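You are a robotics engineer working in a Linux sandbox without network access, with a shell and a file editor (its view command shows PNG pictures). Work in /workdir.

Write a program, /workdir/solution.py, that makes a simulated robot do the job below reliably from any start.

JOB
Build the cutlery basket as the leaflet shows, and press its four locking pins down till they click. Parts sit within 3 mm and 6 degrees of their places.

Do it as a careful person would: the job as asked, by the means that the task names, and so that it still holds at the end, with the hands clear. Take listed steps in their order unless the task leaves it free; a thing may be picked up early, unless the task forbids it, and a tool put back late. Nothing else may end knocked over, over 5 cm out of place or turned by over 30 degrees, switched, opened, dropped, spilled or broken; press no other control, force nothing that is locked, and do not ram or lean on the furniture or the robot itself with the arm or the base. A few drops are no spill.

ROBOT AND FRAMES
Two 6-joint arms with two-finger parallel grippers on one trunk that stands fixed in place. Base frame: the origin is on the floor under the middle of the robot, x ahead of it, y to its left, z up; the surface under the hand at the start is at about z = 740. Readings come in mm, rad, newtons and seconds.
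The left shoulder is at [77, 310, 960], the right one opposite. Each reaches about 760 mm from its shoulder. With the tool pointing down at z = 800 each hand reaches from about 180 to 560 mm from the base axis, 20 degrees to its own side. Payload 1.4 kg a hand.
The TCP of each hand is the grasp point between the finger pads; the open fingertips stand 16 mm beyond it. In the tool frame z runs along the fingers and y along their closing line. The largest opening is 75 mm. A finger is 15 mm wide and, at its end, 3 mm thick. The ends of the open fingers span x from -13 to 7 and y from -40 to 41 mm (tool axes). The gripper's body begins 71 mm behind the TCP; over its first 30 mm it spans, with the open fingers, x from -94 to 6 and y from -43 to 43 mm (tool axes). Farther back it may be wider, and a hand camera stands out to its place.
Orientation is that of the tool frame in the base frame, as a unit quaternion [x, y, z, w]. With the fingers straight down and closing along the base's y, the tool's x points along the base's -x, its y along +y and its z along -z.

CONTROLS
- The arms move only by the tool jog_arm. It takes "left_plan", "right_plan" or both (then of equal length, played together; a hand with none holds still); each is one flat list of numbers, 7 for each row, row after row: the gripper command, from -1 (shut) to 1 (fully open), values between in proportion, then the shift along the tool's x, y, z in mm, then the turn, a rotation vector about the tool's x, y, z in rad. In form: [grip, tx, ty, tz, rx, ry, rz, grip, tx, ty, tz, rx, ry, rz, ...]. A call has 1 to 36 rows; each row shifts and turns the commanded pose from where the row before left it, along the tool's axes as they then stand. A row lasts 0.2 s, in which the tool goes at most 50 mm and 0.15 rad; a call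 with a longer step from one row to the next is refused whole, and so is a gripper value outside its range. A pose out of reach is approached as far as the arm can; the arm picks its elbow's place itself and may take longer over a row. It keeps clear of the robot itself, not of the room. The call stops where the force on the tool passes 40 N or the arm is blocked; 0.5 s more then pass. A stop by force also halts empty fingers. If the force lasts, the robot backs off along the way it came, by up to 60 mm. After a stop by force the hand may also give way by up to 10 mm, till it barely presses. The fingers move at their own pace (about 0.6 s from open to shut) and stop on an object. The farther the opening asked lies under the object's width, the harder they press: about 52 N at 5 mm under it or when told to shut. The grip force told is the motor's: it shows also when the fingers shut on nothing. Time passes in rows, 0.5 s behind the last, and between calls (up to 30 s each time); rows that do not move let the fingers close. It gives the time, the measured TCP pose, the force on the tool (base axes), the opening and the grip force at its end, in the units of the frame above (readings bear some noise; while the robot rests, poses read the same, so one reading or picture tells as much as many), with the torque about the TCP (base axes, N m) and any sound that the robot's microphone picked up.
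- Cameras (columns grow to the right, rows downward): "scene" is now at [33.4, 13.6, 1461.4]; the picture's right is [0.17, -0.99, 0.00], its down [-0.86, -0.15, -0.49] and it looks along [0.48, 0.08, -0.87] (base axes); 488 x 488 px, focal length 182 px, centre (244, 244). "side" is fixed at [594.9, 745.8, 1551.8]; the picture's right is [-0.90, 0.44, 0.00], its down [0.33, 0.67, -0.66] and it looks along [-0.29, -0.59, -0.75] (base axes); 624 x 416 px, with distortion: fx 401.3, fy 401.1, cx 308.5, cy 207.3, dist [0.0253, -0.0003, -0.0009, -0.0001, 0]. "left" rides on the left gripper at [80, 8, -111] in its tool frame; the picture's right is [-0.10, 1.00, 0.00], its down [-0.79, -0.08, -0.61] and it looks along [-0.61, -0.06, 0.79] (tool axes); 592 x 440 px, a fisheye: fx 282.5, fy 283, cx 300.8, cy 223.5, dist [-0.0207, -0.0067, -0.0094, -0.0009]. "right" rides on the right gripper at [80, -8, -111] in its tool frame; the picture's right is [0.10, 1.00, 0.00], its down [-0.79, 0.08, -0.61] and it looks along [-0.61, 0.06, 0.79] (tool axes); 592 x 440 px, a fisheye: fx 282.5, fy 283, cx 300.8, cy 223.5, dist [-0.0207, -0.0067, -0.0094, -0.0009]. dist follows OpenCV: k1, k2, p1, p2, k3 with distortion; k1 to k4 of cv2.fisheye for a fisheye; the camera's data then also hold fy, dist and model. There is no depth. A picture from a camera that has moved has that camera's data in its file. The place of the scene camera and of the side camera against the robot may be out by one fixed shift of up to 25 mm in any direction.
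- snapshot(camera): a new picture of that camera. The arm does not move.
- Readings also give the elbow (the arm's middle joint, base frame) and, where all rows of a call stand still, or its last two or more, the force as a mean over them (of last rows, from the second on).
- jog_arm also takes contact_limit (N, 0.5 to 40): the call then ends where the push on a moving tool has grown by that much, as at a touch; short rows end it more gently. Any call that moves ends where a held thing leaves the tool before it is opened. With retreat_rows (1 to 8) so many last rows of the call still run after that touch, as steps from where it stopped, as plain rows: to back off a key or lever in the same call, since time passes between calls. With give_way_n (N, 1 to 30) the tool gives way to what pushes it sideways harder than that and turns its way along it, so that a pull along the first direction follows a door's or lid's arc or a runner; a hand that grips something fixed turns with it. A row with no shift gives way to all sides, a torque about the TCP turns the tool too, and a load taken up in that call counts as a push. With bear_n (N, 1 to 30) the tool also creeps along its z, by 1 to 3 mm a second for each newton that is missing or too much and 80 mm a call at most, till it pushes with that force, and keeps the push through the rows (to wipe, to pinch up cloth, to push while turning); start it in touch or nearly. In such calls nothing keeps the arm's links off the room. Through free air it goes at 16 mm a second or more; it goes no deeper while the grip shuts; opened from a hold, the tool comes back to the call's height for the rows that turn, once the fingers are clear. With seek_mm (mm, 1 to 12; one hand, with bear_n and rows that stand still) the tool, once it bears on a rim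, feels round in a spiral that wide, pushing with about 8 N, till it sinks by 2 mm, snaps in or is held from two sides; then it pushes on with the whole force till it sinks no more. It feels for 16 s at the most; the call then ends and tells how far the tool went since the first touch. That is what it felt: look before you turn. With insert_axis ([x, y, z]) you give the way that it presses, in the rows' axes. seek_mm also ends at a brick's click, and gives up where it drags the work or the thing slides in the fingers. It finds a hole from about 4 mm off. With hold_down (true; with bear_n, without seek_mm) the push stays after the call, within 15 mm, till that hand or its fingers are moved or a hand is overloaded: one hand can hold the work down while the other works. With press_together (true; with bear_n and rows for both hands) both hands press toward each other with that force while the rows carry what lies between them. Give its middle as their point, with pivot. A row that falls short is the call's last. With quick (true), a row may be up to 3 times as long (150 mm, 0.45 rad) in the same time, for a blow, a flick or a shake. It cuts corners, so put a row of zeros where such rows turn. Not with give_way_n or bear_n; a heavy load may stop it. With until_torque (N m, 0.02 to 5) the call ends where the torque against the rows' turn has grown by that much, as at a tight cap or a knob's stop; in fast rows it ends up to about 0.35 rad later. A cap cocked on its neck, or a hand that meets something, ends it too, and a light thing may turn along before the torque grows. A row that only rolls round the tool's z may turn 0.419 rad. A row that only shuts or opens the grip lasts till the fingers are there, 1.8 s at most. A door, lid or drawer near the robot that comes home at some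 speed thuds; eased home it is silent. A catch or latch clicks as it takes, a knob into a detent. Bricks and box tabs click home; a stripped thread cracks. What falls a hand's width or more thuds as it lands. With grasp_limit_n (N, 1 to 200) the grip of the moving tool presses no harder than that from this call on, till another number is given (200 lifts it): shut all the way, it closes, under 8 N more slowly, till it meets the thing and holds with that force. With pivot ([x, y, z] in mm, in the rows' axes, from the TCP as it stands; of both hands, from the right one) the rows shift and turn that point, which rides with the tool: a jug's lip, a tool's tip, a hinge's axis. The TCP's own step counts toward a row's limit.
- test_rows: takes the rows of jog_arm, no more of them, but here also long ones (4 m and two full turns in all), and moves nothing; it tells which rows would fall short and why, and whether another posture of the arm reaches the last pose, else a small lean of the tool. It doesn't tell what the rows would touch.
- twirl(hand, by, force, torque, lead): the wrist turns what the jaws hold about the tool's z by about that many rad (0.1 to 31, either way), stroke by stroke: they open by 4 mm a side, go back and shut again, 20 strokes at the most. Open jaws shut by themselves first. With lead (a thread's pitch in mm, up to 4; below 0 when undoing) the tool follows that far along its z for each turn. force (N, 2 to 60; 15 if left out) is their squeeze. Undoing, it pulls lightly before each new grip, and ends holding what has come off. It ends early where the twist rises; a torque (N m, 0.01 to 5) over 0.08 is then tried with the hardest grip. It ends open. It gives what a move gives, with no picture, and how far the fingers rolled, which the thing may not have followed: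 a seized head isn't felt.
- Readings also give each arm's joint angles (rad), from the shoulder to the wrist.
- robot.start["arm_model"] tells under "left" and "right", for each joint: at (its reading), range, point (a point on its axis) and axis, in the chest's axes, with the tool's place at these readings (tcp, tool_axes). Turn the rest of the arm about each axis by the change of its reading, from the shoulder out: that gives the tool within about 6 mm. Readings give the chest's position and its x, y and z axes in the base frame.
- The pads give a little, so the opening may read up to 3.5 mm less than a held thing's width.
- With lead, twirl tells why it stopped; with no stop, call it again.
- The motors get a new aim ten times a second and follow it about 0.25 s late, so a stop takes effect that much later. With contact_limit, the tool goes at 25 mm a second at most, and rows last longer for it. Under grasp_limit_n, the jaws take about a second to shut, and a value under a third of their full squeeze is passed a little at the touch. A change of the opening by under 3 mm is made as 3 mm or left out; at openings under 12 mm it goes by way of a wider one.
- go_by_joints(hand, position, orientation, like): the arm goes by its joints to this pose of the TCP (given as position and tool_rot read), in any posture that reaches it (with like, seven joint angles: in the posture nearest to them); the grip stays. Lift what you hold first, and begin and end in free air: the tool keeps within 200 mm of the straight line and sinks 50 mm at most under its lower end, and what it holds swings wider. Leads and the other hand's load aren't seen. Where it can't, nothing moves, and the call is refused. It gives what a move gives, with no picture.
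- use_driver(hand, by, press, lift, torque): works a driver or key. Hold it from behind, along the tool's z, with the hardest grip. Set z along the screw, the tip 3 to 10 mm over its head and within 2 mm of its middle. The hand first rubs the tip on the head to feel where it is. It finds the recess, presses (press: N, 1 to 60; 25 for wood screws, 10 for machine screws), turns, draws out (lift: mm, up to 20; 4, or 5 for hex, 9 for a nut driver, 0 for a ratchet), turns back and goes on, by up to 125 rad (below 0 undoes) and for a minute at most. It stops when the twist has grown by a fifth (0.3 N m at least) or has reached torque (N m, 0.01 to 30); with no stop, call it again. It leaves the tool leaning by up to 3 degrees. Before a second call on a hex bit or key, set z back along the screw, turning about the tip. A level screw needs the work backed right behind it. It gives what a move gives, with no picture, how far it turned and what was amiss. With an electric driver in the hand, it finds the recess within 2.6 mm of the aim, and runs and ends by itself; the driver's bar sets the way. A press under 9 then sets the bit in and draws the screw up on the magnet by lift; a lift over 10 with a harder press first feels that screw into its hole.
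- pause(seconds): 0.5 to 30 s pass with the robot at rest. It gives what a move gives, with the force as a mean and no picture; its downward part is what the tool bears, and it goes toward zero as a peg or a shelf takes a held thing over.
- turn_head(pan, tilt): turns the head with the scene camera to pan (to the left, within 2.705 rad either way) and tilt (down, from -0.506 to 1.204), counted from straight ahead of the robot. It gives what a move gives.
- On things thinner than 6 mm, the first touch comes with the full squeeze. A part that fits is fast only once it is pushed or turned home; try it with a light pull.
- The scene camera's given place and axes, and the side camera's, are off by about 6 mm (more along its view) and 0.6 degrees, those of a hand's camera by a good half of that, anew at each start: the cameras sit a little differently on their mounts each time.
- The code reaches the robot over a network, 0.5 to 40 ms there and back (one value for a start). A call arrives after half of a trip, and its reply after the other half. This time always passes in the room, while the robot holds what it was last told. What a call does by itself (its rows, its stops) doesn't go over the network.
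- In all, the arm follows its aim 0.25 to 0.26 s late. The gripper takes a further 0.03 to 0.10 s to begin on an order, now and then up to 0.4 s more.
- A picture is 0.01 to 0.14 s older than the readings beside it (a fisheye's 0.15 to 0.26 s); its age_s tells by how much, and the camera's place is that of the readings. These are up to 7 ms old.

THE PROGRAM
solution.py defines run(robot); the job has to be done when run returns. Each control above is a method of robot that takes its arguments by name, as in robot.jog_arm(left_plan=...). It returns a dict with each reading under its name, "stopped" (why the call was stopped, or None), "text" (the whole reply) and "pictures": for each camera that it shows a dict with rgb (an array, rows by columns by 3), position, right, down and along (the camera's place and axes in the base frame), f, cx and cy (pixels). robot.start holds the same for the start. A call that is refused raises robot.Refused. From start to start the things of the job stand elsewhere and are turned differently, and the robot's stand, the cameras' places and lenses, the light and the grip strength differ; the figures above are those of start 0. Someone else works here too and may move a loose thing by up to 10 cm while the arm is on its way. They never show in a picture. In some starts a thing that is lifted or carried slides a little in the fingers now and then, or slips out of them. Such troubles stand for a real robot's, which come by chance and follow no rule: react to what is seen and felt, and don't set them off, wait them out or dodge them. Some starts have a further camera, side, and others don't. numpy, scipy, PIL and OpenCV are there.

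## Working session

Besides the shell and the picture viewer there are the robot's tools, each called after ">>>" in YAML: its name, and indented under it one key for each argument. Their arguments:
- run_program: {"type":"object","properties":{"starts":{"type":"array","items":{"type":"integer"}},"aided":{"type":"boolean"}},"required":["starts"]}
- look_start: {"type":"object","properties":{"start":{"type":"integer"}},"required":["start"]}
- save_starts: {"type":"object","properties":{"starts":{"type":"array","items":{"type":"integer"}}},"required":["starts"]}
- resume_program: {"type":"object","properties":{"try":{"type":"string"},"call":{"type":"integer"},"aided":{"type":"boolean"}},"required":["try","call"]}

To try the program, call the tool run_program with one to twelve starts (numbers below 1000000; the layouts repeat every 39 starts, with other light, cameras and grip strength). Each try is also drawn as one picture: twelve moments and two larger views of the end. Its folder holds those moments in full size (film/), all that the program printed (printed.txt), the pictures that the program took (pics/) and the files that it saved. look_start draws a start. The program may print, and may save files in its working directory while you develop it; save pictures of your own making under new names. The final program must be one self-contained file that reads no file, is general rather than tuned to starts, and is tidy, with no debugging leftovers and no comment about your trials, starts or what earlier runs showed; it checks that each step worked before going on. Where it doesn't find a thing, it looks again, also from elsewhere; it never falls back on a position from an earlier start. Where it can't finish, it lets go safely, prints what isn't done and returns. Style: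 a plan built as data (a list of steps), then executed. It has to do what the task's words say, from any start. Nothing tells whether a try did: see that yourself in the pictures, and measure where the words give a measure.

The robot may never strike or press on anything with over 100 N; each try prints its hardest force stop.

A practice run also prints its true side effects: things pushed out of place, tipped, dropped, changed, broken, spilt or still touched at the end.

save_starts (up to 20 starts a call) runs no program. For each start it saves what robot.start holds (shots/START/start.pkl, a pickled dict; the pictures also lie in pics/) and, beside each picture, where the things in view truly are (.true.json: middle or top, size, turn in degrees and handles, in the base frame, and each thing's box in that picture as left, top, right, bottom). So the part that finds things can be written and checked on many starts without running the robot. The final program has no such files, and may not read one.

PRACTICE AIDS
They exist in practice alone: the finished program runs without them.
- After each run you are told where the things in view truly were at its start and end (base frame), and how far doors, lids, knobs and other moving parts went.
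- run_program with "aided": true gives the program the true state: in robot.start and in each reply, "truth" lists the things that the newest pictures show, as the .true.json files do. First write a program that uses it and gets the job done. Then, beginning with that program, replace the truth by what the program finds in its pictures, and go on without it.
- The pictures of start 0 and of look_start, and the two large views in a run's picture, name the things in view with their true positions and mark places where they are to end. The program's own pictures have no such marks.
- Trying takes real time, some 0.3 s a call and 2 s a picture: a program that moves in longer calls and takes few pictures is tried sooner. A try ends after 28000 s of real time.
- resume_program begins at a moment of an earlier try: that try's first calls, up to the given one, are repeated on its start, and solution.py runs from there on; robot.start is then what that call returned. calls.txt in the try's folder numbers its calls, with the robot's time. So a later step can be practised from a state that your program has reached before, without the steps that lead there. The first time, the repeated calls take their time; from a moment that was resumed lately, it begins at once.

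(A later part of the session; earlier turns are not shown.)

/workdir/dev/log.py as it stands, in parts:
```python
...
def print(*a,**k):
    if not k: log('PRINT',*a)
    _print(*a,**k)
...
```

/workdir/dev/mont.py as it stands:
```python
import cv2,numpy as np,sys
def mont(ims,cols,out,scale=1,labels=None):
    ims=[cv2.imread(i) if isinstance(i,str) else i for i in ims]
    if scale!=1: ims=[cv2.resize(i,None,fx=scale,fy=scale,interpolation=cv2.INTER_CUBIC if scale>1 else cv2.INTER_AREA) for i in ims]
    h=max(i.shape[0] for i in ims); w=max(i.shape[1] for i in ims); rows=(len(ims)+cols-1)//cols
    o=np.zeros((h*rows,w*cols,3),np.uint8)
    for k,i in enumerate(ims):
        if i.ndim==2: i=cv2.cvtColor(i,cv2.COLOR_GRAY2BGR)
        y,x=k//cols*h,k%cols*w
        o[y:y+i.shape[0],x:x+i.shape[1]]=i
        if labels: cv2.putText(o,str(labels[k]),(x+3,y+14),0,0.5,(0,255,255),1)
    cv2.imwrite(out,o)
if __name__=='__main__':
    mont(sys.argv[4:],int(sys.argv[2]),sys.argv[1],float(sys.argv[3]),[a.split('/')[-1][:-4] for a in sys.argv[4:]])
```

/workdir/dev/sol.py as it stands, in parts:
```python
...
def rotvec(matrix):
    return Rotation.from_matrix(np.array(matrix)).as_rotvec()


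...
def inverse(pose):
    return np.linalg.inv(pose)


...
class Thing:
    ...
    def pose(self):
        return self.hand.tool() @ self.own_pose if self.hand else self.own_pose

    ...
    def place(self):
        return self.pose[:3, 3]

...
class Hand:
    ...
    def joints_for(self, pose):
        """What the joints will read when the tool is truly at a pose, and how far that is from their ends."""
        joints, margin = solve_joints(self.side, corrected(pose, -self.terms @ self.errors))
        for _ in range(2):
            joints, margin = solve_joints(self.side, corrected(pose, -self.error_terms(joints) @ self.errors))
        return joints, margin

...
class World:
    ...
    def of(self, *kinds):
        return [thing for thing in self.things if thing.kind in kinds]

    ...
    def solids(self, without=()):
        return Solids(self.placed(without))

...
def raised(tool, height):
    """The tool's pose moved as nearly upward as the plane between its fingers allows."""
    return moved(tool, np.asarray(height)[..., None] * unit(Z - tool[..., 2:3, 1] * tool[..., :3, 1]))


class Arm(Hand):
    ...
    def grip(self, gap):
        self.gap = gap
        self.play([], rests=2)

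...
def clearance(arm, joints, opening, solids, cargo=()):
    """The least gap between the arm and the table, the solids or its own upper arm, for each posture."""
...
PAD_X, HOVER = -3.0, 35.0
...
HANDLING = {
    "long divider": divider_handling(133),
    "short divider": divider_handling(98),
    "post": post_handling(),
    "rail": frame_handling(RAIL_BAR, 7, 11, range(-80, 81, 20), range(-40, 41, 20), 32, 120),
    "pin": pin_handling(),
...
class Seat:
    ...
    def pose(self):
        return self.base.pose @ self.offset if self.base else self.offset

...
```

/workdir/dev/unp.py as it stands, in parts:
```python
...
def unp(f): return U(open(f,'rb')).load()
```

```bash
cd /workdir; for s in 5 31 51; do echo == $s; grep -E "PRINT|TAKE|FIT|thud|FOUND|Error|line [0-9]+, in" runs/020_start$s/log.txt | cut -c1-135 | tail -32; done
```

```text
== 5
[410|188] FIT long divider seat [365.5 -16.5 744.3] basket
[445|212] TAKE long divider left cost 1.7 at [358.8 231.5 746. ] tool z [0.25, 0.04, -0.97] phi -15 grip [-4.5  0.  69. ] 24 q [0.2 0.3
[464|220] FIT long divider seat [354.8  49.7 744.4] basket
[490|238] TAKE short divider left cost 2.8 at [346.8 320.9 745.5] tool z [0.26, 0.04, -0.97] phi -15 grip [-4.5  0.  69. ] 24 q [-0.1  
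[509|246] FIT short divider seat [426.6  27.  744.3] basket
[512|247]   TEXT heard: thud
[512|247] PRINT Setback: the left arm was stopped in row 10 (left hand): the held thing left the tool; the commanded pose is now the me
[537|263] FOUND short divider [337.7 367.1 747.8]
[537|263] TAKE short divider left cost 3.8 at [332.4 410.1 746. ] tool z [0.26, 0.04, -0.97] phi -15 grip [55.5  0.  69. ] 24 q [-0.3  
[554|270] FIT short divider seat [424.5  26.5 744.4] basket
[554|270] PRINT Setback: the left arm can't reach the seat of the short divider
[556|273] FIT short divider seat [424.5  26.5 744.4] basket
[556|273] PRINT Setback: the left arm can't reach the seat of the short divider
[559|276] FIT short divider seat [332.9 410.6 746.1] divider tray
[586|296] TAKE short divider left cost 3.9 at [332.7 410.7 747.3] tool z [0.49, 0.08, -0.87] phi -30 grip [54.4  0.  67.7] 24 q [-0.4  
[608|305] FIT short divider seat [424.6  26.7 744.6] basket
[642|327] TAKE short divider left cost 2.7 at [339.4 365.9 746.8] tool z [0.26, 0.04, -0.97] phi -15 grip [55.5  0.  69. ] 24 q [-0.2  
[663|335] FIT short divider seat [359.4  16.6 744.5] basket
[701|361] TAKE short divider left cost 2.6 at [339.4 365.5 746.7] tool z [0.26, 0.04, -0.97] phi -15 grip [55.5  0.  69. ] 24 q [-0.2  
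[712|364] PRINT Setback: the short divider isn't where it was
[722|372] PRINT Setback: the short divider is lost
[735|380] PRINT Setback: the short divider is lost
[746|388] PRINT Setback: the short divider is lost
[758|396] PRINT Setback: the short divider is lost
[770|404] FOUND short divider [316.2 435.6 744.3]
[770|404] TAKE short divider left cost 2.9 at [316.2 435.6 744.3] tool z [-0.03, 0.18, -0.98] phi 0 grip [-15.   0.  70.] 24 q [-0.3  0
[775|406] PRINT Setback: the short divider isn't where it was
[785|414] FOUND short divider [282.  427.5 752.3]
[785|414] TAKE short divider left cost 3.0 at [282.  427.5 752.3] tool z [-0.05, 0.21, -0.98] phi 0 grip [-15.   0.  70.] 24 q [-0.3  0
[789|416] PRINT Setback: the short divider isn't where it was
[789|416] PRINT Not done: fit short divider 3 of 3; fit post 1 of 4; fit post 2 of 4; fit post 3 of 4; fit post 4 of 4; fit rail 1 of 1
[793|417] PRINT 792.8 138 1279
== 31
[92|37] TAKE post right cost 7.1 at [ 366.2 -265.5  764.5] tool z [0.06, -0.41, -0.91] phi 40 grip [ 2.8  0.  24.1] 42 q [0.3 0.4 2.2 0
[130|46] FIT post seat [ 411.3 -318.2  783.9] rail tray
[164|67] TAKE post right cost 15.9 at [ 585.5 -361.   751.1] tool z [0.39, -0.51, -0.77] phi 50 grip [ 7.3  0.  10. ] 32 q [-0.   0.9  
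[197|78] FIT post seat [ 462.1 -318.8  783.9] rail tray
[232|100] TAKE long divider left cost 1.6 at [385.3 222.2 745.6] tool z [0.26, -0.03, -0.97] phi -15 grip [-4.5  0.  69. ] 24 q [0.2 0.
[261|110] FIT long divider seat [389.8 -18.6 744.1] basket
[296|134] TAKE long divider left cost 1.5 at [390.7 266.9 745. ] tool z [0.0, 0.0, -1.0] phi 0 grip [-15.   0.  70.] 24 q [0.1 0.5 1.9 
[319|144] FIT long divider seat [323.  -19.8 744.4] basket
[349|164] TAKE short divider left cost 2.3 at [396.4 311.8 744.9] tool z [0.26, -0.03, -0.96] phi -15 grip [-4.5  0.  69. ] 24 q [-0.  
[370|172] FIT short divider seat [357.5 -86.4 744.5] basket
[408|198] TAKE short divider left cost 2.2 at [402.1 356.5 745.1] tool z [0.26, -0.03, -0.96] phi -15 grip [-4.5  0.  69. ] 24 q [-0.2 
[429|206] FIT short divider seat [356.6 -19.3 744.8] basket
[459|226] TAKE short divider left cost 2.2 at [407.8 401.4 745.5] tool z [0.26, -0.03, -0.96] phi -15 grip [-4.5  0.  69. ] 24 q [-0.3 
[479|234] FIT short divider seat [355.6  48.  744.9] basket
[483|235] PRINT Setback: the left arm was stopped in row 14 (left hand): the held thing left the tool; the commanded pose is now the me
[505|247] FOUND short divider [353.2 -18.9 745.9]
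  File "solution.py", line 2519, in run
  File "solution.py", line 2417, in run
  File "solution.py", line 2379, in attempt
  File "solution.py", line 2279, in install
  File "solution.py", line 2221, in fill
IndexError: list index out of range
[505|247] PRINT IndexError('list index out of range')
[505|247] PRINT 504.7 91 917
== 51
[92|37] TAKE post right cost 19.8 at [ 584.9 -311.4  748.5] tool z [0.53, -0.39, -0.76] phi 50 grip [ 7.3  0.  20. ] 42 q [0.1 0.9 1.6 
[138|46] FIT post seat [ 457.4 -213.3  783.9] rail tray
[167|63] TAKE basket left cost 2.1 at [407.8  76.1 740. ] tool z [-0.0, 0.0, -1.0] phi 0 grip [-135.7   -3.    58. ] 36 q [0.2 0.7 1.7 
[215|78] TAKE post right cost 19.6 at [ 590.8 -110.8  760.1] tool z [0.54, -0.02, -0.84] phi -90 grip [-12.   0.  -3.] 42 q [0.4 1.  1.
[253|88] FIT post seat [510.5  -2.3 751.4] None
[281|107] TAKE post left cost 22.2 at [520.5  -1.5 744.8] tool z [0.06, -0.29, -0.96] phi 65 grip [ 9.6  0.  23.8] 42 q [ 0.5  1.3  0.6
[310|110] PRINT Setback: the left arm can't reach its goal
[314|114] TAKE post left cost 8.8 at [513.9  -1.1 751.7] tool z [-0.0, -0.54, -0.84] phi -50 grip [-8.1  0.  18.8] 42 q [0.3 1.1 1.2 0.
[340|127] FIT post seat [ 406.7 -213.5  783.8] rail tray
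[376|149] TAKE long divider left cost 1.7 at [377.2 305.9 744.4] tool z [0.26, -0.0, -0.96] phi -15 grip [-4.5  0.  69. ] 24 q [-0.   0
[391|156] FIT long divider seat [370.   61.2 744.3] basket
[421|176] TAKE long divider left cost 1.6 at [378.3 351.  744.3] tool z [0.0, -0.0, -1.0] phi 0 grip [-3.  0. 70.] 24 q [-0.1  0.6  1.8
[445|186] FIT long divider seat [303.6  60.4 744.3] basket
[449|187] PRINT Setback: the left arm was stopped in row 20 (left hand): the held thing left the tool; the commanded pose is now the me
[466|199] PRINT Setback: the long divider is lost
[488|211] FOUND long divider [366.5  67.3 748.7]
[488|211] TAKE long divider left cost 1.9 at [366.5  67.3 748.7] tool z [-0.01, 0.0, -1.0] phi 0 grip [-3.  0. 70.] 24 q [ 0.7  0.7  1.
[505|218] FIT long divider seat [303.   60.3 744.3] basket
[629|316] PRINT Setback: the long divider won't go in
[632|319] FIT long divider seat [368.6  66.4 748. ] None
[660|337] PRINT Setback: the left arm was stopped in row 1 (left hand): the force on the tool passed its limit at 40 N (the readings ar
[666|342] TAKE long divider left cost 2.1 at [372.5  60.7 771. ] tool z [-0.0, -0.03, -1.0] phi 0 grip [-3.  0. 70.] 24 q [ 0.7  0.7  1
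[682|351] FIT long divider seat [312.2  62.7 743.9] basket
[829|465] PRINT Setback: the long divider won't go in
[832|468] FIT long divider seat [367.7  59.6 777. ] None
[865|490] TAKE long divider left cost 1.7 at [361.   57.5 784.9] tool z [0.05, -0.33, -0.94] phi 0 grip [-3.  0. 70.] 24 q [ 0.6  0.4  
[868|492] PRINT Setback: the long divider isn't where it was
[880|500] PRINT Setback: the long divider is lost
[880|500] PRINT Not done: fit long divider 2 of 2; fit short divider 1 of 3; fit short divider 2 of 3; fit short divider 3 of 3; fit po
[887|501] PRINT 887.4 204 1706
```

```bash
cd /workdir; for d in runs/01[5-9]_* runs/020_*; do [ -f $d/log.txt ] || continue; awk -v d=$d '/TAKE/{k=$3" "$4; t0=$1; ph="lift"} /FIT/{ph="carry"} /held thing left|has slipped out/ && /PRINT/{print d, k, t0, $1, ph}' $d/log.txt; done | column -t; ls -d runs/01[5-9]_* runs/020_* | wc -l
```

```text
53bash: column: command not found
```

```bash
cd /workdir; for d in runs/01[5-9]_* runs/020_*; do [ -f $d/log.txt ] || continue; awk -v d=${d#runs/} '/TAKE/{k=$3" "$4; t0=$1; ph="lift"} /FIT/{ph="carry"} /held thing left|has slipped out/ && /PRINT/{match($0,/row [0-9]+/); print d, k, t0, $1, ph, substr($0,RSTART,RLENGTH)}' $d/log.txt; done; grep -h "held thing left" runs/020_start5/log.txt | head -2 | cut -c1-400; cd runs; python3 ../dev/mont.py /tmp/m.png 2 1.3 020_start5/v098.jpg 020_start5/v099.jpg 020_start31/v088.jpg 020_start31/v089.jpg; grep -E "^\[(51[0-9]|52[0-9]|53[0-7])\|.* v[0-9]" 020_start5/log.txt | cut -c1-30;  grep -E "^\[(48[0-9]|49[0-9]|50[0-7])\|.* v[0-9]" 020_start31/log.txt | cut -c1-30; grep -E "^\[(4[5-9][0-9])\|.* v[0-9]" 020_start51/log.txt | cut -c1-30
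```

```text
016_start0 basket left [178|84] [205|93] lift 
016_start1 basket right [161|70] [179|78] lift 
016_start22 basket right [587|326] [607|334] lift row 7
016_start22 basket right [621|344] [643|352] lift 
016_start22 short divider [927|522] [949|532] lift row 7
016_start22 pin right [1307|742] [1374|775] carry row 13
016_start26 basket left [228|93] [255|102] lift 
016_start30 basket left [392|188] [421|197] lift 
016_start34 basket right [325|138] [346|148] lift 
016_start34 pin right [1040|544] [1082|561] carry row 19
016_start38 basket right [60|24] [80|32] lift 
016_start38 long divider [143|68] [163|76] lift row 6
016_start5 short divider [603|288] [626|297] carry row 6
018_start22 rail right [727|378] [744|385] lift row 7
018_start22 pin right [1064|558] [1090|569] carry row 11
018_start26 pin right [890|462] [912|472] carry row 10
018_start34 basket right [240|95] [272|102] lift row 7
018_start37 long divider [491|197] [516|206] carry row 6
019_start37 rail right [870|452] [884|459] lift row 8
019_start5 post right [71|33] [104|43] carry row 8
020_start21 pin right [1008|581] [1036|592] carry row 11
020_start31 short divider [459|226] [483|235] carry row 14
020_start5 short divider [490|238] [512|247] carry row 10
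020_start51 long divider [421|176] [449|187] carry row 20
[512|247]   TEXT stopped in row 10 (left hand): the held thing left the tool; the commanded pose is now the measured one
[512|247] PRINT Setback: the left arm was stopped in row 10 (left hand): the held thing left the tool; the commanded pose is now the measured one
[519|253]   v84 l sh:72/0.93 
[522|255]   v85 l sh:72/0.93 s
[526|257]   v86 l sh:72/0.93 
[530|259]   v87 l sh:72/0.93 l
[533|261]   v88 l sh:72/0.93 
[537|263]   v89 l sh:72/0.93 l
[490|241]   v88 l sh:72/0.96 
[494|243]   v89 l sh:72/0.96 
[500|245]   v90 l pi:42/0.90(2
[505|247]   v91 l sh:72/0.96 
[455|193]   v67 l lo:60/0.95 r
[459|195]   v68 l lo:60/0.95 r
[463|197]   v69 l pi:42/0.92(2
[466|199]   v70 l lo:60/0.95 r
[475|205]   v71 l pi:26/0.88(2
[480|207]   v72 l lo:60/0.95 r
[484|209]   v73 l pi:29/0.86(4
[488|211]   v74 l lo:60/0.95 r
[495|213]   v75 l ba:239/0.84(
[497|215]   v76 l ba:198/0.84(
```

```bash
cd /workdir/runs; python3 ../dev/mont.py /tmp/m.png 3 0.9 020_start5/v085.jpg 020_start5/v087.jpg 020_start5/v089.jpg 020_start31/v089.jpg 020_start31/v090.jpg 020_start31/v091.jpg 020_start51/v068.jpg 020_start51/v070.jpg 020_start51/v075.jpg
```

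```text
(no output)
```

View /tmp/m.png

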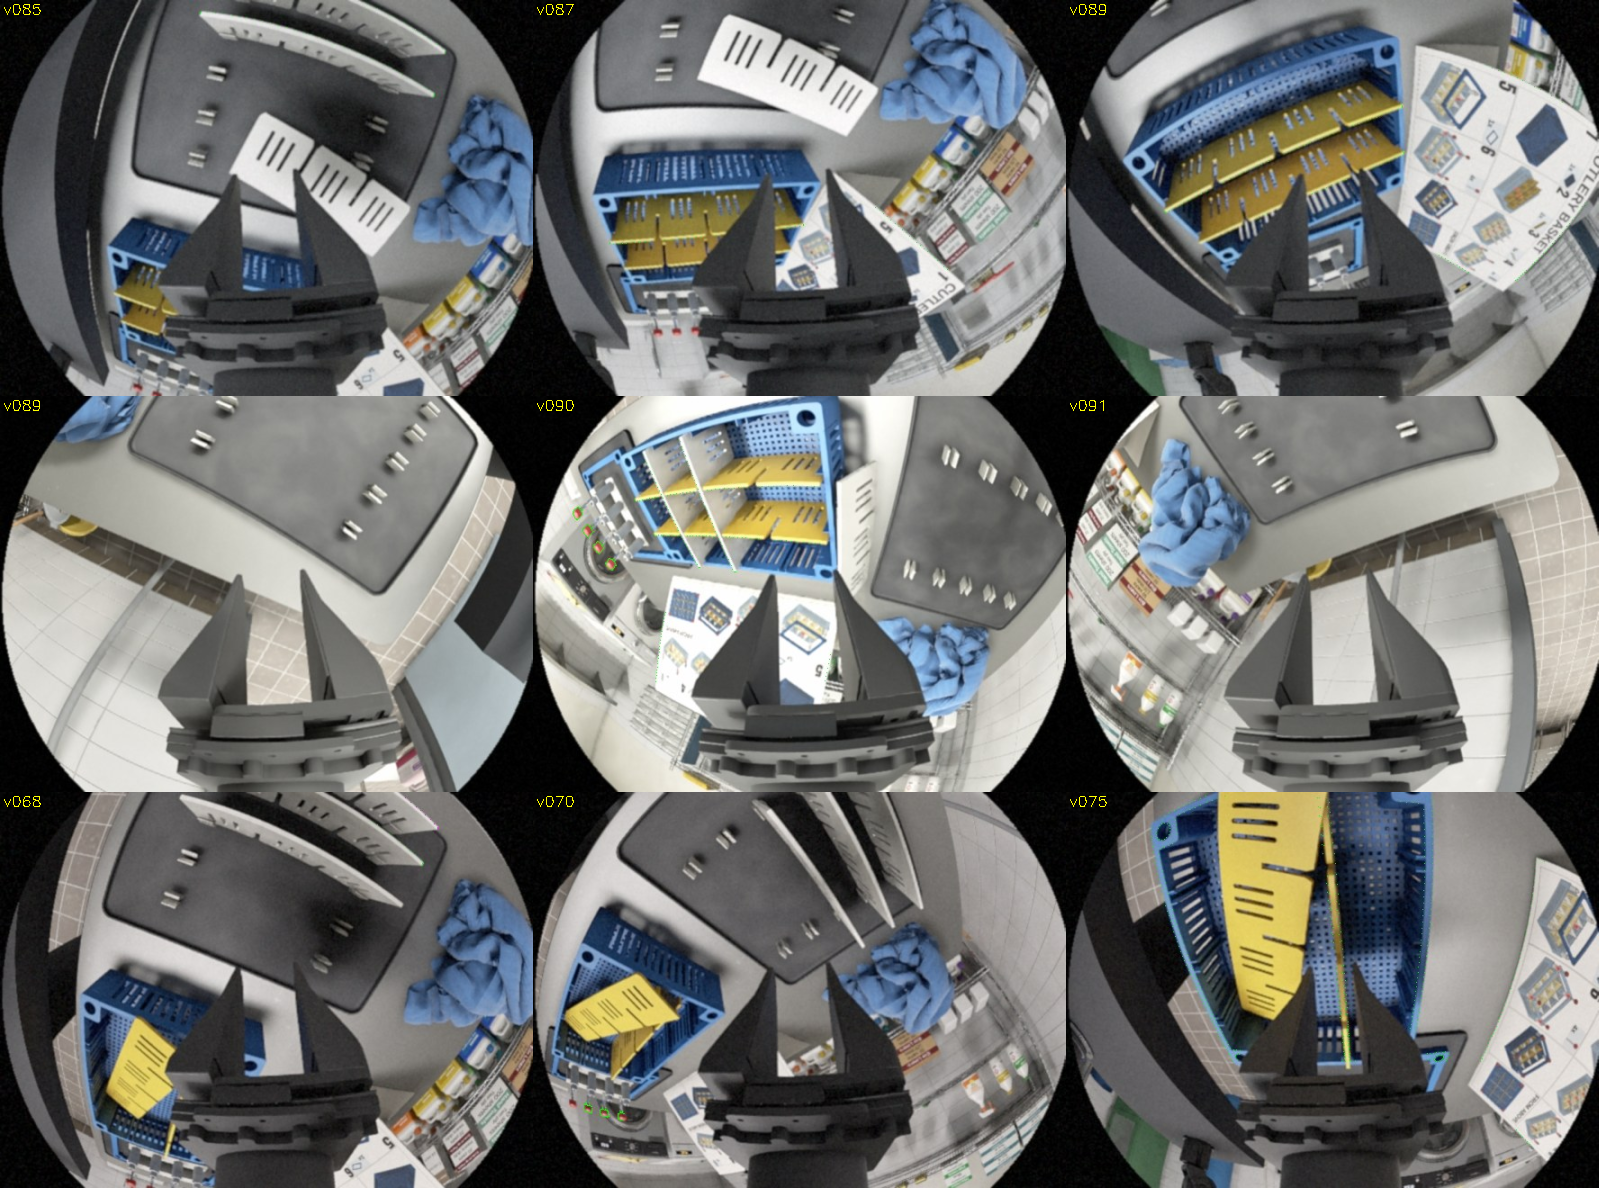

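```bash
cd /workdir; cat src/e_find.py; cat dev/rp.py dev/unp.py dev/sub.py; cat dev/t27b.py
```

```text
# ---------------------------------------------------------------- finding things

CARRIERS = ("basket", "rail tray", "divider tray")
CELL = 4.0
FIELD = np.stack(np.meshgrid(np.arange(60, 900, CELL), np.arange(-740, 700, CELL), [0.0], indexing="ij"), -1)[:, :, 0]


def coloured(view, colour):
    """1 where a picture has the colour, -1 where it hasn't, 0 where it can't tell."""
    top = view.rgb.max(-1)
    if colour == WHITE:
        share = (view.rgb.min(-1) > 0.62 * top) & (top > 0.6 * np.percentile(top[view.free > 0], 97))
    else:
        share = tint(view.rgb, colour) > {BLUE: 0.33, YELLOW: 0.38, RED: 0.45}[colour] * top + 5
    return (2 * cv2.morphologyEx(share.astype(np.float32), cv2.MORPH_CLOSE, np.ones((3, 3))) - 1) * view.free


def footprint(view, colour, heights):
    """A map of the table: where a picture shows the colour at all of these heights."""
    image = coloured(view, colour)
    return np.min([view.sample(image, view.pixels(FIELD + (TABLE + z) * Z)) for z in heights], 0)


def best_places(chart, template, yaws, most=3):
    """Where a template (a function of x and y) fits a map best."""
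    span = np.arange(-48, 49) * CELL
    u, v = np.meshgrid(span, span, indexing="ij")
    scores = []
    for yaw in yaws:
        kernel = template(u * np.cos(yaw) + v * np.sin(yaw), v * np.cos(yaw) - u * np.sin(yaw)).astype(np.float32)
        kernel /= 2 * np.where(kernel > 0, kernel[kernel > 0].sum(), -kernel[kernel < 0].sum())
        scores.append(cv2.filter2D(chart.astype(np.float32), -1, kernel, borderType=cv2.BORDER_CONSTANT))
    scores, places = np.array(scores), []
    for _ in range(most):
        k, i, j = np.unravel_index(scores.argmax(), scores.shape)
        places.append((scores[k, i, j], at(*FIELD[i, j, :2], TABLE, yaws[k])))
        scores[:, norm(FIELD - FIELD[i, j]) < 40] = -1
    return places


def band(half, inner, outer):
    """A template: an oblong's border of some width, with nothing just outside or inside of it."""
    def template(x, y):
        depth = np.minimum(half[0] - abs(x), half[1] - abs(y))
        return np.select([depth < -outer, depth < 0, depth < inner, depth < inner + outer], [0, -1, 1, -1])
    return template


def basket_guesses(view):
    chart, template = footprint(view, BLUE, (6, 35, 66)), band(BASKET_HALF, 110, 24)
    return [place for yaw in (0, 90) for place in best_places(chart, template, (yaw + np.arange(-45, 45, 3)) * DEG, 1)]


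def rail_guesses(view):
    chart = footprint(view, BLUE, (TRAY_FLOOR + RAIL_HIGH - 3,))
    places = best_places(chart, band(BASKET_HALF + 1, RAIL_BAR + 2, 14), np.arange(-90, 90, 2) * DEG, 2)
    return [(score, moved(pose, TRAY_FLOOR * Z)) for score, pose in places]


def divider_guesses(view):
    """The two yellow dividers stand side by side; the guess is for the one next to the tray's middle."""
    def template(x, y):
        off = np.minimum(abs(y), abs(y - CLIP_ROWS[0] + CLIP_ROWS[1]))
        return np.select([(off < 5) & (abs(x) < 130), (off < 35) & (abs(x) < 160) & ((off > 10) | (abs(x) > 138))], [1, -1])
    places = best_places(footprint(view, YELLOW, (30, 52, 74)), template, np.arange(-40, 40, 2) * DEG, 1)
    return [(score, moved(pose, TRAY_FLOOR * Z)) for score, pose in places]


def leaflet_guesses(view):
    """The sheet is brighter than what lies round it."""
    shape, light = SHAPES["leaflet"], np.log(view.rgb.min(-1) + 20)
    places = combos(np.arange(450, 850, 7), np.arange(-350, 250, 14), np.arange(-6, 7, 3) * DEG)
    poses = frame(rot(places[:, 2:] * Z) @ rot(LEAFLET_LEAN * Y), np.insert(places[:, :2], 2, TABLE + 7.5, axis=1))
    edges = shape.edges[::2]
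    inside, outside = (view.pixels(apply(poses, edges[:, :3] + way * edges[:, 9:12])) for way in (-5, 6))
    seen = view.sample(view.free, inside) * view.sample(view.free, outside)
    scores = (seen * np.clip(view.sample(light, inside) - view.sample(light, outside), -0.3, 0.3)).sum(1) / (0.3 * len(edges))
    return [(scores.max(), poses[scores.argmax()])]


GUESSES = {"basket": basket_guesses, "rail": rail_guesses, "long divider": divider_guesses, "leaflet": leaflet_guesses}


def discover(world, views, thing):
    """Puts a thing where the pictures show it best, and tells whether they do."""
    sigmas = doubts(16, 0.2, 0.0005, 0.05) if thing.kind != "leaflet" else np.array([14, 20, 8, 0.03, 0.02, 0.03])
    guesses = []
    for view in views:
        view.hand.recall(view)
        guesses += [(score, pose, view) for score, pose in GUESSES[thing.kind](view)]
    trials = []
    for score, pose, view in sorted(guesses, key=lambda guess: -guess[0])[:5]:
        world.put(thing, pose, sigmas)
        trials.append((score + world.backing([view], [thing]), pose, view))
    score, pose, view = max(trials, key=lambda trial: trial[0])
    world.put(thing, pose, sigmas)
    world.see(view, [thing])
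    return score > 0.93


def sweep(world, views, thing, seat, reach):
    """Tries a thing at all depths of a seat, or at places round it, and tells whether it is found."""
    last, base, trials = thing.pose, thing.base, []
    sigmas = doubts(12, 0.2, 0.0005, 0.06) if thing.kind in CARRIERS else doubts(4 + reach / 12, 3, 0.05, 0.04)
    heights = [0] if reach else np.arange(-seat.proud, seat.depth + 1, 8)
    for shift in combos(*[np.arange(-reach, reach + 1, 26)] * 2, heights):
        if norm(shift[:2]) < reach + 15:
            world.put(thing, moved(seat.pose, shift), sigmas)
            for view in sorted(views, key=lambda view: norm(view.pixels(thing.place) - view.centre))[:1 if reach else 3]:
                view.hand.recall(view)
                fit = world.match_thing(view, thing, least=1)
                trials.append((merit([fit]), nudged(thing.pose, fit.step)))
    scores = []
    for _, pose in sorted(trials, key=lambda trial: -trial[0])[:4]:
        world.put(thing, pose, sigmas / 3)
        scores.append((world.backing(views, [rider for rider in world.family(thing) if rider is thing or not rider.lost]), pose))
    score, pose = max(scores, key=lambda trial: trial[0])
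    if score > 0.5:
        last, base = pose, seat.base if norm(pose[:2, 3] - seat.pose[:2, 3]) < 12 else None
    world.put(thing, last, sigmas / 3, base)
    return score > 0.5


def try_shape(views, shape, pose, sigmas, others):
    """Fits a shape to the nearest of some pictures; gives how well they bear it out, and its pose."""
    views = sorted((view for view in views if view.sample(view.free, view.pixels(pose[:3, 3])) > 0.5),
                   key=lambda view: norm(view.pose[:3, 3] - pose[:3, 3]))[:5]
    for shrink in (1, 0.5):
        cov = np.diag((shrink * sigmas) ** 2)
        for view in views:
            fit = view.fit(shape, pose, cov + EDGE_DOUBT * 9, others)
            if fit.points >= 12 and fit.support > 0.3:
                soften = np.linalg.inv(np.eye(6) + 9 * fit.weight @ EDGE_DOUBT)
                cov = np.linalg.solve(np.eye(6) + cov @ soften @ fit.weight, cov)
                pose = nudged(pose, cov @ soften @ fit.pull)
    return 0.92 * merit([view.fit(shape, pose, 4 * EDGE_DOUBT, others) for view in views]), pose


def directions(tilts, most):
    """Unit vectors spread evenly at some angles off the vertical."""
    return np.array([rot(yaw * Z) @ rot(tilt * Y) @ Z for tilt in tilts
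                     for yaw in np.linspace(0, 2 * np.pi, 1 + int(most * np.sin(tilt)), endpoint=False)])


def post_outlines(count=40):
    """A post's outline from 0 to 90 degrees off its axis: places and tangents, the eye lying toward its x and z."""
    shape, outlines = SHAPES["post"], []
    for angle in np.linspace(0, np.pi / 2, 10):
        eye = 300 * rot(angle * Y) @ Z
        rows = shape.outline(eye)
        rows = rows[~Solids([(shape, np.eye(4))]).hide(eye, rows[:, :3] + 0.4 * rows[:, 6:9] + eye / 200, -0.1)]
        rows = rows[np.argsort(np.arctan2(rows[:, :3] @ np.cross(Y, eye) / 300, rows[:, 1]))]
        lengths = np.cumsum(norm(np.cross(rows[:, 3:6], unit(eye))))
        outlines.append(rows[np.searchsorted(lengths, (np.arange(count) + 0.5) / count * lengths[-1]), :6])
    return np.array(outlines, np.float32)


POST_OUTLINES, POST_DOUBT = post_outlines(), doubts(1.5, 3, 0.08, 0.001)


class Clues:
    """The edges in a picture that no known thing accounts for, and its plain grey parts."""

    def __init__(self, view, known, others):
        self.view, self.eye = view, view.pose[:3, 3]
        unexplained = np.ones(view.free.shape, np.uint8)
        for shape, pose in known:
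            for pixel, normal in zip(*view.outline(shape, pose, others, view.free)[:2]):
                ends = np.rint(pixel + np.outer((-4, 4), normal[::-1] * [1, -1])).astype(int)
                cv2.line(unexplained, *map(tuple, ends.tolist()), 0, 3)
        logs = np.log(cv2.GaussianBlur(view.rgb, (0, 0), 0.5) + 20)
        dx, dy = (cv2.Sobel(logs, cv2.CV_32F, *order, scale=0.125) for order in ((1, 0), (0, 1)))
        xx, xy, yy = dot(dx, dx), dot(dx, dy), dot(dy, dy)
        size = np.sqrt(xx + yy) + 1e-6
        across = np.arctan2(2 * xy, xx - yy) / 2
        pixels, across = np.dstack(np.indices(size.shape)[::-1]), np.dstack([np.cos(across), np.sin(across)])
        beside = {step: view.sample(size, pixels + step * across) for step in (-2.5, -1, 1, 2.5)}
        edge = np.clip((size - (beside[-2.5] + beside[2.5]) / 2 - 0.007) / 0.018, 0, 1)
        edge *= (size >= np.maximum(beside[-1], beside[1])) * view.free * unexplained
        self.field = 2.4 * cv2.GaussianBlur(np.dstack([(xx - yy) / size ** 2 * edge, 2 * xy / size ** 2 * edge, edge]), (0, 0), 1.0)
        self.grey = np.clip((0.36 - np.ptp(view.rgb, axis=-1) / (view.rgb.max(-1) + 20)) / 0.1, 0, 1) * view.free
        self.seen = cv2.erode(view.free, np.ones((21, 21)))
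        self.busy = cv2.blur(edge * cv2.dilate(self.grey, np.ones((5, 5))), (31, 31)) * self.seen

    def support(self, centres, axes):
        """How much of a post's outline shows, for each of many poses."""
        sight = unit(self.eye - centres)
        cos = dot(axes, sight)
        axes = axes * np.where(cos < 0, -1, 1)[..., None]
        side = unit(np.cross(axes, sight))
        pixel = self.view.pixels(centres)
        slopes = np.stack([self.view.pixels(centres + way) - pixel for way in np.eye(3)], -2)
        steps = (np.stack([np.cross(side, axes), side, axes], -2) @ slopes).astype(np.float32)
        outline = POST_OUTLINES[np.rint(np.arccos(np.minimum(abs(cos), 1)) / (10 * DEG)).astype(int)]
        pixel = pixel[..., None, :].astype(np.float32)
        field, run = self.view.sample(self.field, pixel + outline[..., :3] @ steps), outline[..., 3:] @ steps
        x, y = run[..., 0], run[..., 1]
        aligned = (field[..., 0] * (y * y - x * x) - field[..., 1] * 2 * x * y) / (x * x + y * y + 1e-9)
        inside = self.view.sample(self.grey, pixel + combos((0,), (-6, 6), (-18, 0, 18)) @ steps)
        parts = np.maximum(2.5 * aligned - 1.5 * field[..., 2], 0).reshape(x.shape[:-1] + (8, -1)).mean(-1)
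        return (np.sqrt(parts).mean(-1) * inside.mean(-1)) ** 2

    def guesses(self, low, high, others, most=14):
        """Posts that would explain the picture, taking one end to rest on the table."""
        spots = combos(np.arange(low[0], high[0], 2.5), np.arange(low[1], high[1], 2.5), [TABLE + 26])
        spots = spots[self.view.sample(self.busy, self.view.pixels(spots)) > 0.025]
        spots = spots[~others.hide(self.eye, spots)]
        axes = directions(np.arange(0, 91, 13) * DEG, 30)
        scores = np.vstack([np.zeros((0, len(axes)))] + [self.support(spots[i:i + 200, None], axes) for i in range(0, len(spots), 200)])
        axes = axes[scores.argmax(1)]
        best = peaks(scores.max(1), spots, axes, most)
        return spots[best], axes[best]


def peaks(scores, centres, axes, most):
    """The best of some posts, none of which overlap."""
    scores, chosen = scores.copy(), []
    while len(chosen) < most and scores.max(initial=0) > 0.05:
        chosen.append(scores.argmax())
        way = centres - centres[chosen[-1]]
        scores[(norm(way) < 24) & (norm(np.cross(way, axes[chosen[-1]])) < 11)] = 0
    return np.array(chosen, int)


def post_guesses(views, low, high, known, most=12):
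    """Poses at which several pictures agree on a post."""
    others = Solids(known)
    clues = [Clues(view, known, others) for view in views]
    centres, axes, sights = [], [], []
    for each in clues:
        spots, ways = each.guesses(low, high, others)
        sight = (each.eye - spots) / (each.eye - spots)[:, 2:]
        centres.append(spots + sight * (TABLE + rest_height(ways) - spots[:, 2])[:, None])
        axes.append(ways)
        sights.append(sight)
    centres, axes, sights = map(np.vstack, (centres, axes, sights))
    seen = np.array([each.view.sample(each.seen, each.view.pixels(centres)) * ~others.hide(each.eye, centres) for each in clues])
    dice, rows = np.random.default_rng(0), np.arange(len(centres))
    for spread in np.geomspace(1, 0.15, 8):
        shake = spread * dice.normal(size=(8, 70)) * (np.arange(70) > 0)
        tried_axes = unit(axes[:, None] + 0.12 * shake[:3].T)
        tried = centres[:, None] + 1.2 * shake[3:6].T + 4 * shake[6][:, None] * axes[:, None] + 9 * shake[7][:, None] * sights[:, None]
        scores = sum(each.support(tried, tried_axes) * sees[:, None] for each, sees in zip(clues, seen)) / (seen.sum(0)[:, None] + 0.7)
        above = tried[..., 2] - TABLE - rest_height(tried_axes)
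        scores *= (above > -4) & (above < 25)
        centres, axes = tried[rows, scores.argmax(1)], tried_axes[rows, scores.argmax(1)]
    scores = scores.max(1) * (others.distance(centres) > 7)
    return [(scores[i], along(axes[i], centres[i])) for i in peaks(scores, centres, axes, most)]


def rest_height(axes):
    """How high a post's middle is over what its lowest point rests on."""
    sin, cos = norm(axes[..., :2]), abs(axes[..., 2])
    return np.maximum(POST_LONG / 2 * cos + (SPIGOT_RADIUS - 1.5) * sin, SHOULDER_AT * cos + POST_RADIUS * sin)


def find_posts(views, low, high, known):
    """The loose posts in a part of the table, each with a score, the likeliest first."""
    found, kept = [], []
    for hint, guess in post_guesses(views, low, high, known):
        score, pose = try_shape(views, SHAPES["post"], guess, POST_DOUBT, Solids(known))
        found.append((hint + score, pose))
    for score, pose in sorted(found, key=lambda pair: -pair[0]):
        if Solids([(SHAPES["post"], other) for _, other in kept]).distance(apply(pose, np.outer((-22, 0, 22), Z))).min() > 5:
            kept.append((score, pose))
    return kept


def find_pins(views, low, high, known):
    """The likeliest loose pin, found by its red head, with a score."""
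    others, shape, head = Solids(known), SHAPES["pin"], PIN_LONG - HEAD_HIGH / 2
    spots = combos(np.arange(low[0], high[0], 4), np.arange(low[1], high[1], 4), np.arange(TABLE + 12, TABLE + 150, 5))
    votes = np.array([view.sample(cv2.blur(coloured(view, RED), (7, 7)), view.pixels(spots)) for view in views])
    spots, votes = spots[votes.max(0) > 0.3], votes[:, votes.max(0) > 0.3]
    scores = (votes * [~others.hide(view.pose[:3, 3], spots, 2) for view in views]).sum(0) * (others.distance(spots) > 6)
    trials = []
    for _ in range(2):
        if scores.max(initial=0) > 0.8:
            near = norm(spots - spots[scores.argmax()]) < 25
            spot, scores = spots[near & (scores > 0.85 * scores.max())].mean(0), scores * ~near
            poses = along(directions(np.arange(5, 120, 13) * DEG, 28), spot) @ at(z=-head)
            shafts = apply(poses, np.outer(np.linspace(2, 70, 8), Z))
            for pose in poses[(np.minimum(others.distance(shafts), shafts[..., 2] - TABLE) > -6).all(1)]:
                fits = [view.fit(shape, pose, np.diag(doubts(4, 2, 0.06, 0.001) ** 2), others) for view in views[:3]]
                trials.append((merit(fits), pose))
    trials = [try_shape(views, shape, pose, doubts(5, 3, 0.08, 0.001), others) for _, pose in sorted(trials, key=lambda trial: -trial[0])[:10]]
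    return [(0.25 + score, pose) for score, pose in sorted(trials, key=lambda trial: -trial[0])[:1]]


FINDERS = {"post": find_posts, "pin": find_pins}


"""Replay of recorded pictures."""
from ds import *
from fake import Fake
def pictures(d):
    for f in sorted(glob.glob(f'/workdir/runs/{d}/pics/*.png'),key=lambda f:int(f.split('/')[-1].split('_')[0])):
        n,side=f.split('/')[-1][:-4].split('_')
        if int(n) and side in('left','right'):
            p=json.load(open(f[:-3]+'json')); p['rgb']=cv2.imread(f)[...,::-1]; yield side,p
def job_of(d):
    s=int(d.split('start')[1]); J=Job(Fake(s if s<42 else s%39)); J.pics=pictures(d); J.s=s%39
    def snap(opening=75):
        side,p=next(J.pics); arm=J.left if side=='left' else J.right
        arm.opening=opening; return J.world.view_of(arm,p)
    J.snap=snap
    J.scan=lambda arm,targets,*a,**k:[snap() for _ in targets]
    for a in J.arms: a.reset_aim=lambda:0
    return J
def errors(J):
    T=[tpose(t) for t in truth_of(J.s)]; out={}
    for t in J.world.things:
        c=[P for k,P in T if k==t.kind and 'tray' not in k]
        if c and not t.lost: out.setdefault(t.kind,[]).append(min(((t.place-P[:3,3]) for P in c),key=norm))
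    return {k:np.mean(v,0) for k,v in out.items()}
import pickle,sol
class U(pickle.Unpickler):
    def persistent_load(s,p): return getattr(sol,p[2:]) if p[0]=='c' else sol.SHAPES[p[2:]] if p[0]=='s' else None
def unp(f): return U(open(f,'rb')).load()
def sub(p,*pairs):
    p='/workdir/'+p; s=open(p).read()
    for a,b in zip(pairs[::2],pairs[1::2]):
        assert s.count(a)==1,(p,a,s.count(a))
        s=s.replace(a,b)
    open(p,'w').write(s)
from rp import *
from unp import unp
np.set_printoptions(precision=2,suppress=True,linewidth=200)
d='019_start11'; pics=list(pictures(d))
for n in (149,151,155):
    J=unp(glob.glob(f'/workdir/runs/{d}/job*.pkl')[0]); w=J.world; e=J.errand; pin=e.thing; arm=J.right; pin.lost=False
    side,p=pics[n-1]; arm.opening=23.5
    class R:
        def snapshot(s,camera): return {'pictures':{camera:p}}
    J.robot=R(); w.hand_over(pin,arm,np.zeros(6)); pin.own_pose=inverse(e.grip); 
    arm.recall(type('V',(),{'told_pose':View(p).told_pose,'opening':23.5})()); J.centre(pin,e.grip); J.slacken(pin,1.5)
    was=pin.own_pose.copy(); t0=time.time(); J.look(arm); print(side,was[:3,3],pin.own_pose[:3,3],pin.fit.points,pin.fit.support,time.time()-t0)
```

```bash
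cd /workdir/dev; cat > t28.py <<'E'
from unp import *; from sol import *
import glob,sys
np.set_printoptions(precision=2,suppress=True,linewidth=200)
def why(f):
    J=unp(f); e=J.errand; arm,thing,seat=e.arm,e.thing,e.seat; way=HANDLING[thing.kind]
    print(f,thing.kind,thing.hand and 'held','grip',e.grip[:3,3],'now',inverse(thing.own_pose)[:3,3],np.degrees(rotvec((thing.own_pose@e.grip)[:3,:3])))
    for g in (e.grip,inverse(thing.own_pose)):
        for turn in way.upright_turns[::1 if way.flat else 4]:
            P=seat.pose@turn@g
            q,m=arm.joints_for(raised(P,np.array([0,22,seat.depth+HOVER])))
            if m.min()>-.05: print('  m',m,'gap',clearance(arm,q,e.gap,J.world.solids([*J.arms,thing])),q[0])
    print([(t.kind[:5],t.place.round()) for t in J.world.of(thing.kind)])
for f in sorted(glob.glob('/workdir/runs/020_start5/job*.pkl'))[:4]: why(f)
E
python3 t28.py; grep -E "PRINT" ../runs/020_start5/log.txt | cut -c1-110 | head -8; for s in 48 9; do grep -E "PRINT|TAKE|POSTS" ../runs/020_start$s/log.txt | cut -c1-170; done
```

```text
/workdir/runs/020_start5/job100.pkl post held grip [-12.14   0.    18.35] now [-12.53  -0.06  17.5 ] [0.45 4.46 0.19]
  m [0.92 0.92 0.91] gap [-2.15 -1.59  0.36] [ 0.98  1.07  1.32 -0.33  1.5  -0.02]
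  m [0.98 1.   1.  ] gap [-6.96  0.94  0.93] [ 0.98  1.08  1.39 -0.48  1.51 -0.01]
[('post', array([ 262., -263.,  785.])), ('post', array([ 364., -263.,  785.])), ('post', array([ 348., -107.,  847.])), ('post', array([ 312., -262.,  785.]))]
/workdir/runs/020_start5/job247.pkl short divider held grip [-4.45  0.   69.02] now [-4.26 -0.   68.79] [ 0.   -0.18  0.  ]
  m [0.65 0.58 0.3 ] gap [ 3.41 17.43 79.18] [ 0.62  0.83  1.31  0.89  1.37 -0.78]
  m [0.65 0.58 0.29] gap [ 3.05 17.1  79.01] [ 0.62  0.83  1.31  0.89  1.37 -0.77]
[('short', array([429., 226., 842.])), ('short', array([340., 365., 746.])), ('short', array([334., 410., 746.]))]
/workdir/runs/020_start5/job270.pkl short divider held grip [55.55  0.   69.02] now [55.78  0.   68.39] [ 0.   -0.17 -0.  ]
  m [0.49 0.42 0.05] gap [10.28 15.95 77.98] [ 0.71  1.03  0.94  1.04  1.39 -0.68]
  m [0.49 0.42 0.04] gap [10.29 15.91 77.42] [ 0.71  1.03  0.94  1.05  1.39 -0.68]
[('short', array([337., 366., 747.])), ('short', array([339., 366., 746.])), ('short', array([330., 410., 788.]))]
/workdir/runs/020_start5/job273.pkl short divider held grip [55.55  0.   69.02] now [55.78  0.   68.39] [ 0.   -0.17 -0.  ]
  m [0.49 0.42 0.05] gap [10.28 15.95 77.98] [ 0.71  1.03  0.94  1.04  1.39 -0.68]
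  m [0.49 0.42 0.04] gap [10.29 15.91 77.42] [ 0.71  1.03  0.94  1.05  1.39 -0.68]
[('short', array([337., 366., 747.])), ('short', array([339., 366., 746.])), ('short', array([330., 410., 789.]))]
[226|92] PRINT Setback: the left arm can't reach the seat of the post
[230|96] PRINT Setback: the left arm can't reach the seat of the post
[234|100] PRINT Setback: the left arm can't reach the seat of the post
[512|247] PRINT Setback: the left arm was stopped in row 10 (left hand): the held thing left the tool; the com
[554|270] PRINT Setback: the left arm can't reach the seat of the short divider
[556|273] PRINT Setback: the left arm can't reach the seat of the short divider
[712|364] PRINT Setback: the short divider isn't where it was
[722|372] PRINT Setback: the short divider is lost
[122|42] POSTS [([458.0, -264.0, 764.0], 64), ([410.0, -369.0, 772.0], 59), ([420.0, -246.0, 767.0], 90), ([743.0, -227.0, 763.0], 59)]
[122|42] TAKE post right cost 3.3 at [ 410.4 -368.9  772.1] tool z [0.69, 0.02, -0.72] phi 15 grip [-2.4  0.  18.7] 42 q [-0.3  0.4  2.6 -0.5  1.3 -0.2]
[194|67] TAKE post right cost 7.8 at [ 458.8 -263.3  765.6] tool z [0.02, -0.4, -0.92] phi 40 grip [ 2.8  0.  24.1] 32 q [0.2 0.8 1.6 0.9 1.9 1.8]
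[250|96] TAKE post right cost 9.3 at [ 420.8 -246.7  769. ] tool z [0.16, -0.53, -0.83] phi -60 grip [-11.9   0.   19.4] 42 q [ 0.5  0.9  1.6  0.8  2.1 -0.8]
[294|119] TAKE basket right cost 2.5 at [603.6 -29.6 740.2] tool z [0.03, 0.26, -0.97] phi -15 grip [-38.4 100.7  58.7] 36 q [ 0.5  1.1  0.9  1.   1.3 -0.9]
[332|134] TAKE long divider left cost 2.9 at [523.1 240.2 744.5] tool z [0.5, -0.02, -0.87] phi -30 grip [-17.6   0.   67.7] 24 q [0.1 0.6 1.8 0.2 1.6 0. ]
[401|168] TAKE long divider left cost 2.0 at [521.1 194.5 744.7] tool z [0.26, -0.01, -0.97] phi -15 grip [-16.5   0.   69. ] 24 q [0.2 0.8 1.4 0.7 1.6 0.1]
[466|204] TAKE short divider left cost 2.1 at [526.9 284.1 744.8] tool z [0.26, -0.01, -0.96] phi -15 grip [-16.5   0.   69. ] 24 q [ 0.   0.8  1.4  0.7  1.5 -0.1]
[527|240] TAKE short divider left cost 2.5 at [530.8 328.5 745.3] tool z [0.5, -0.03, -0.86] phi -30 grip [-5.6  0.  67.7] 24 q [-0.1  0.6  1.7  0.3  1.5 -0.2]
[586|274] TAKE short divider left cost 3.7 at [533.7 373.1 745.9] tool z [0.5, -0.03, -0.86] phi -30 grip [-65.6   0.   67.7] 24 q [-0.2  0.5  2.   0.2  1.4 -0.3]
[640|304] TAKE post right cost 4.4 at [ 565.5 -318.3  786. ] tool z [0.74, -0.21, -0.63] phi -50 grip [-3.5  0.  15. ] 42 q [ 0.   0.7  1.9 -0.3  1.8  0.2]
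[724|353] PRINT Setback: the right arm was stopped in row 7 (right hand): the arm was blocked; the commanded pose is now the measured one
[776|389] TAKE post right cost 2.8 at [ 465.5 -316.4  785.8] tool z [0.49, -0.14, -0.86] phi -30 grip [-3.6  0.  10.2] 42 q [-0.   0.5  2.1  0.1  1.7  0.3]
[826|417] TAKE post right cost 2.7 at [ 515.5 -317.8  785.8] tool z [0.14, 0.22, -0.97] phi -15 grip [-3.4  0.  11.2] 42 q [-0.   0.8  1.4  0.9  1.3 -1. ]
[870|444] PRINT Setback: no hand can take a post to its seat
[922|468] POSTS [([367.0, 94.0, 834.0], 1), ([548.0, -159.0, 834.0], 0), ([550.0, 93.0, 835.0], 1), ([743.0, -229.0, 766.0], 57)]
[922|468] PRINT Setback: no hand can take a post to its seat
[951|476] PRINT Setback: no hand can take a post to its seat
[968|484] PRINT Setback: no hand can take a post to its seat
[986|492] PRINT Setback: no hand can take a post to its seat
[1004|500] PRINT Setback: no hand can take a post to its seat
[1020|508] PRINT Setback: no hand can take a post to its seat
[1020|508] PRINT Not done: fit post 4 of 4; fit rail 1 of 1; fit pin 1 of 4; fit pin 2 of 4; fit pin 3 of 4; fit pin 4 of 4; press pin 1 of 4 till it clicks; press pin 2 
[1035|509] PRINT 1035.4 182 1817
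[115|41] POSTS [([459.0, -264.0, 766.0], 63), ([411.0, -369.0, 771.0], 59), ([421.0, -248.0, 770.0], 88), ([742.0, -231.0, 766.0], 55)]
[115|41] TAKE post right cost 3.4 at [ 410.5 -369.5  771.1] tool z [0.69, 0.01, -0.72] phi 15 grip [-2.4  0.  18.7] 42 q [-0.3  0.4  2.6 -0.5  1.3 -0.2]
[183|68] TAKE post right cost 6.4 at [ 460.1 -269.1  771.8] tool z [0.01, -0.49, -0.87] phi 30 grip [-1.6  0.  19.2] 32 q [0.2 0.8 1.6 0.9 2.  1.8]
[240|99] TAKE post right cost 9.4 at [ 420.5 -248.7  769.4] tool z [0.15, -0.53, -0.83] phi -60 grip [-11.9   0.   19.4] 42 q [ 0.5  0.9  1.6  0.8  2.1 -0.8]
[291|128] TAKE basket right cost 2.5 at [605.7 -31.1 740.3] tool z [0.03, 0.26, -0.97] phi -15 grip [-38.4 100.7  58.7] 36 q [ 0.5  1.1  0.9  1.   1.3 -0.9]
[328|141] TAKE long divider left cost 2.8 at [525.5 237.9 744.7] tool z [0.5, -0.02, -0.87] phi -30 grip [-17.6   0.   67.7] 24 q [0.1 0.6 1.8 0.2 1.6 0. ]
[395|173] TAKE long divider left cost 2.0 at [524.5 192.6 744.3] tool z [0.26, -0.01, -0.97] phi -15 grip [-16.5   0.   69. ] 24 q [0.2 0.8 1.4 0.7 1.6 0.1]
[454|205] TAKE short divider left cost 2.1 at [529.8 283.  745.1] tool z [0.27, -0.01, -0.96] phi -15 grip [-16.5   0.   69. ] 24 q [ 0.   0.8  1.4  0.7  1.5 -0.1]
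[503|233] TAKE short divider left cost 2.4 at [532.1 328.1 745.6] tool z [0.26, -0.01, -0.96] phi -15 grip [-16.5   0.   69. ] 24 q [-0.1  0.8  1.4  0.7  1.5 -0.2]
[549|259] TAKE short divider left cost 2.8 at [534.9 373.2 746. ] tool z [0.5, -0.03, -0.86] phi -30 grip [-5.6  0.  67.7] 24 q [-0.2  0.7  1.7  0.3  1.4 -0.3]
[605|291] TAKE post right cost 4.4 at [ 515.4 -318.5  785.9] tool z [0.74, -0.21, -0.63] phi -50 grip [-3.5  0.  15. ] 42 q [ 0.   0.5  2.2 -0.4  1.8  0.2]
[713|359] TAKE post right cost 2.7 at [ 466.  -315.8  786. ] tool z [0.48, -0.14, -0.86] phi -30 grip [-3.6  0.  10.2] 42 q [-0.   0.5  2.1  0.1  1.7  0.3]
[757|383] TAKE post right cost 2.9 at [ 565.7 -318.9  785.9] tool z [0.49, -0.14, -0.86] phi -30 grip [-3.6  0.  10.2] 42 q [-0.   0.8  1.5  0.3  1.7  0.3]
[794|404] PRINT Setback: no hand can take a post to its seat
[860|432] POSTS [([552.0, 108.0, 835.0], 0), ([549.0, -143.0, 834.0], 0), ([370.0, 110.0, 834.0], 1), ([745.0, -229.0, 763.0], 50)]
[860|432] PRINT Setback: no hand can take a post to its seat
[930|458] POSTS [([552.0, 109.0, 835.0], 0), ([550.0, -143.0, 834.0], 0), ([370.0, 110.0, 834.0], 1), ([743.0, -229.0, 767.0], 52)]
[930|458] PRINT Setback: no hand can take a post to its seat
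[958|466] PRINT Setback: no hand can take a post to its seat
[1022|491] POSTS [([552.0, 109.0, 835.0], 0), ([549.0, -143.0, 834.0], 0), ([370.0, 111.0, 834.0], 1), ([744.0, -229.0, 763.0], 54)]
[1022|491] PRINT Setback: no hand can take a post to its seat
[1107|517] POSTS [([551.0, 109.0, 835.0], 0), ([549.0, -143.0, 834.0], 0), ([369.0, 111.0, 834.0], 1), ([743.0, -229.0, 764.0], 51)]
[1107|517] PRINT Setback: no hand can take a post to its seat
[1183|543] POSTS [([551.0, 109.0, 835.0], 0), ([549.0, -143.0, 834.0], 0), ([369.0, 111.0, 834.0], 1), ([744.0, -228.0, 763.0], 52)]
[1183|543] PRINT Setback: no hand can take a post to its seat
[1183|543] PRINT Not done: fit post 4 of 4; fit rail 1 of 1; fit pin 1 of 4; fit pin 2 of 4; fit pin 3 of 4; fit pin 4 of 4; press pin 1 of 4 till it clicks; press pin 2 
[1183|544] PRINT Setback: row 8 steps farther than a row can; nothing moved
[1238|566] POSTS [([551.0, 108.0, 835.0], 0), ([548.0, -143.0, 834.0], 0), ([369.0, 110.0, 834.0], 1), ([744.0, -228.0, 764.0], 49)]
[1253|567] PRINT 1252.6 214 2104
```

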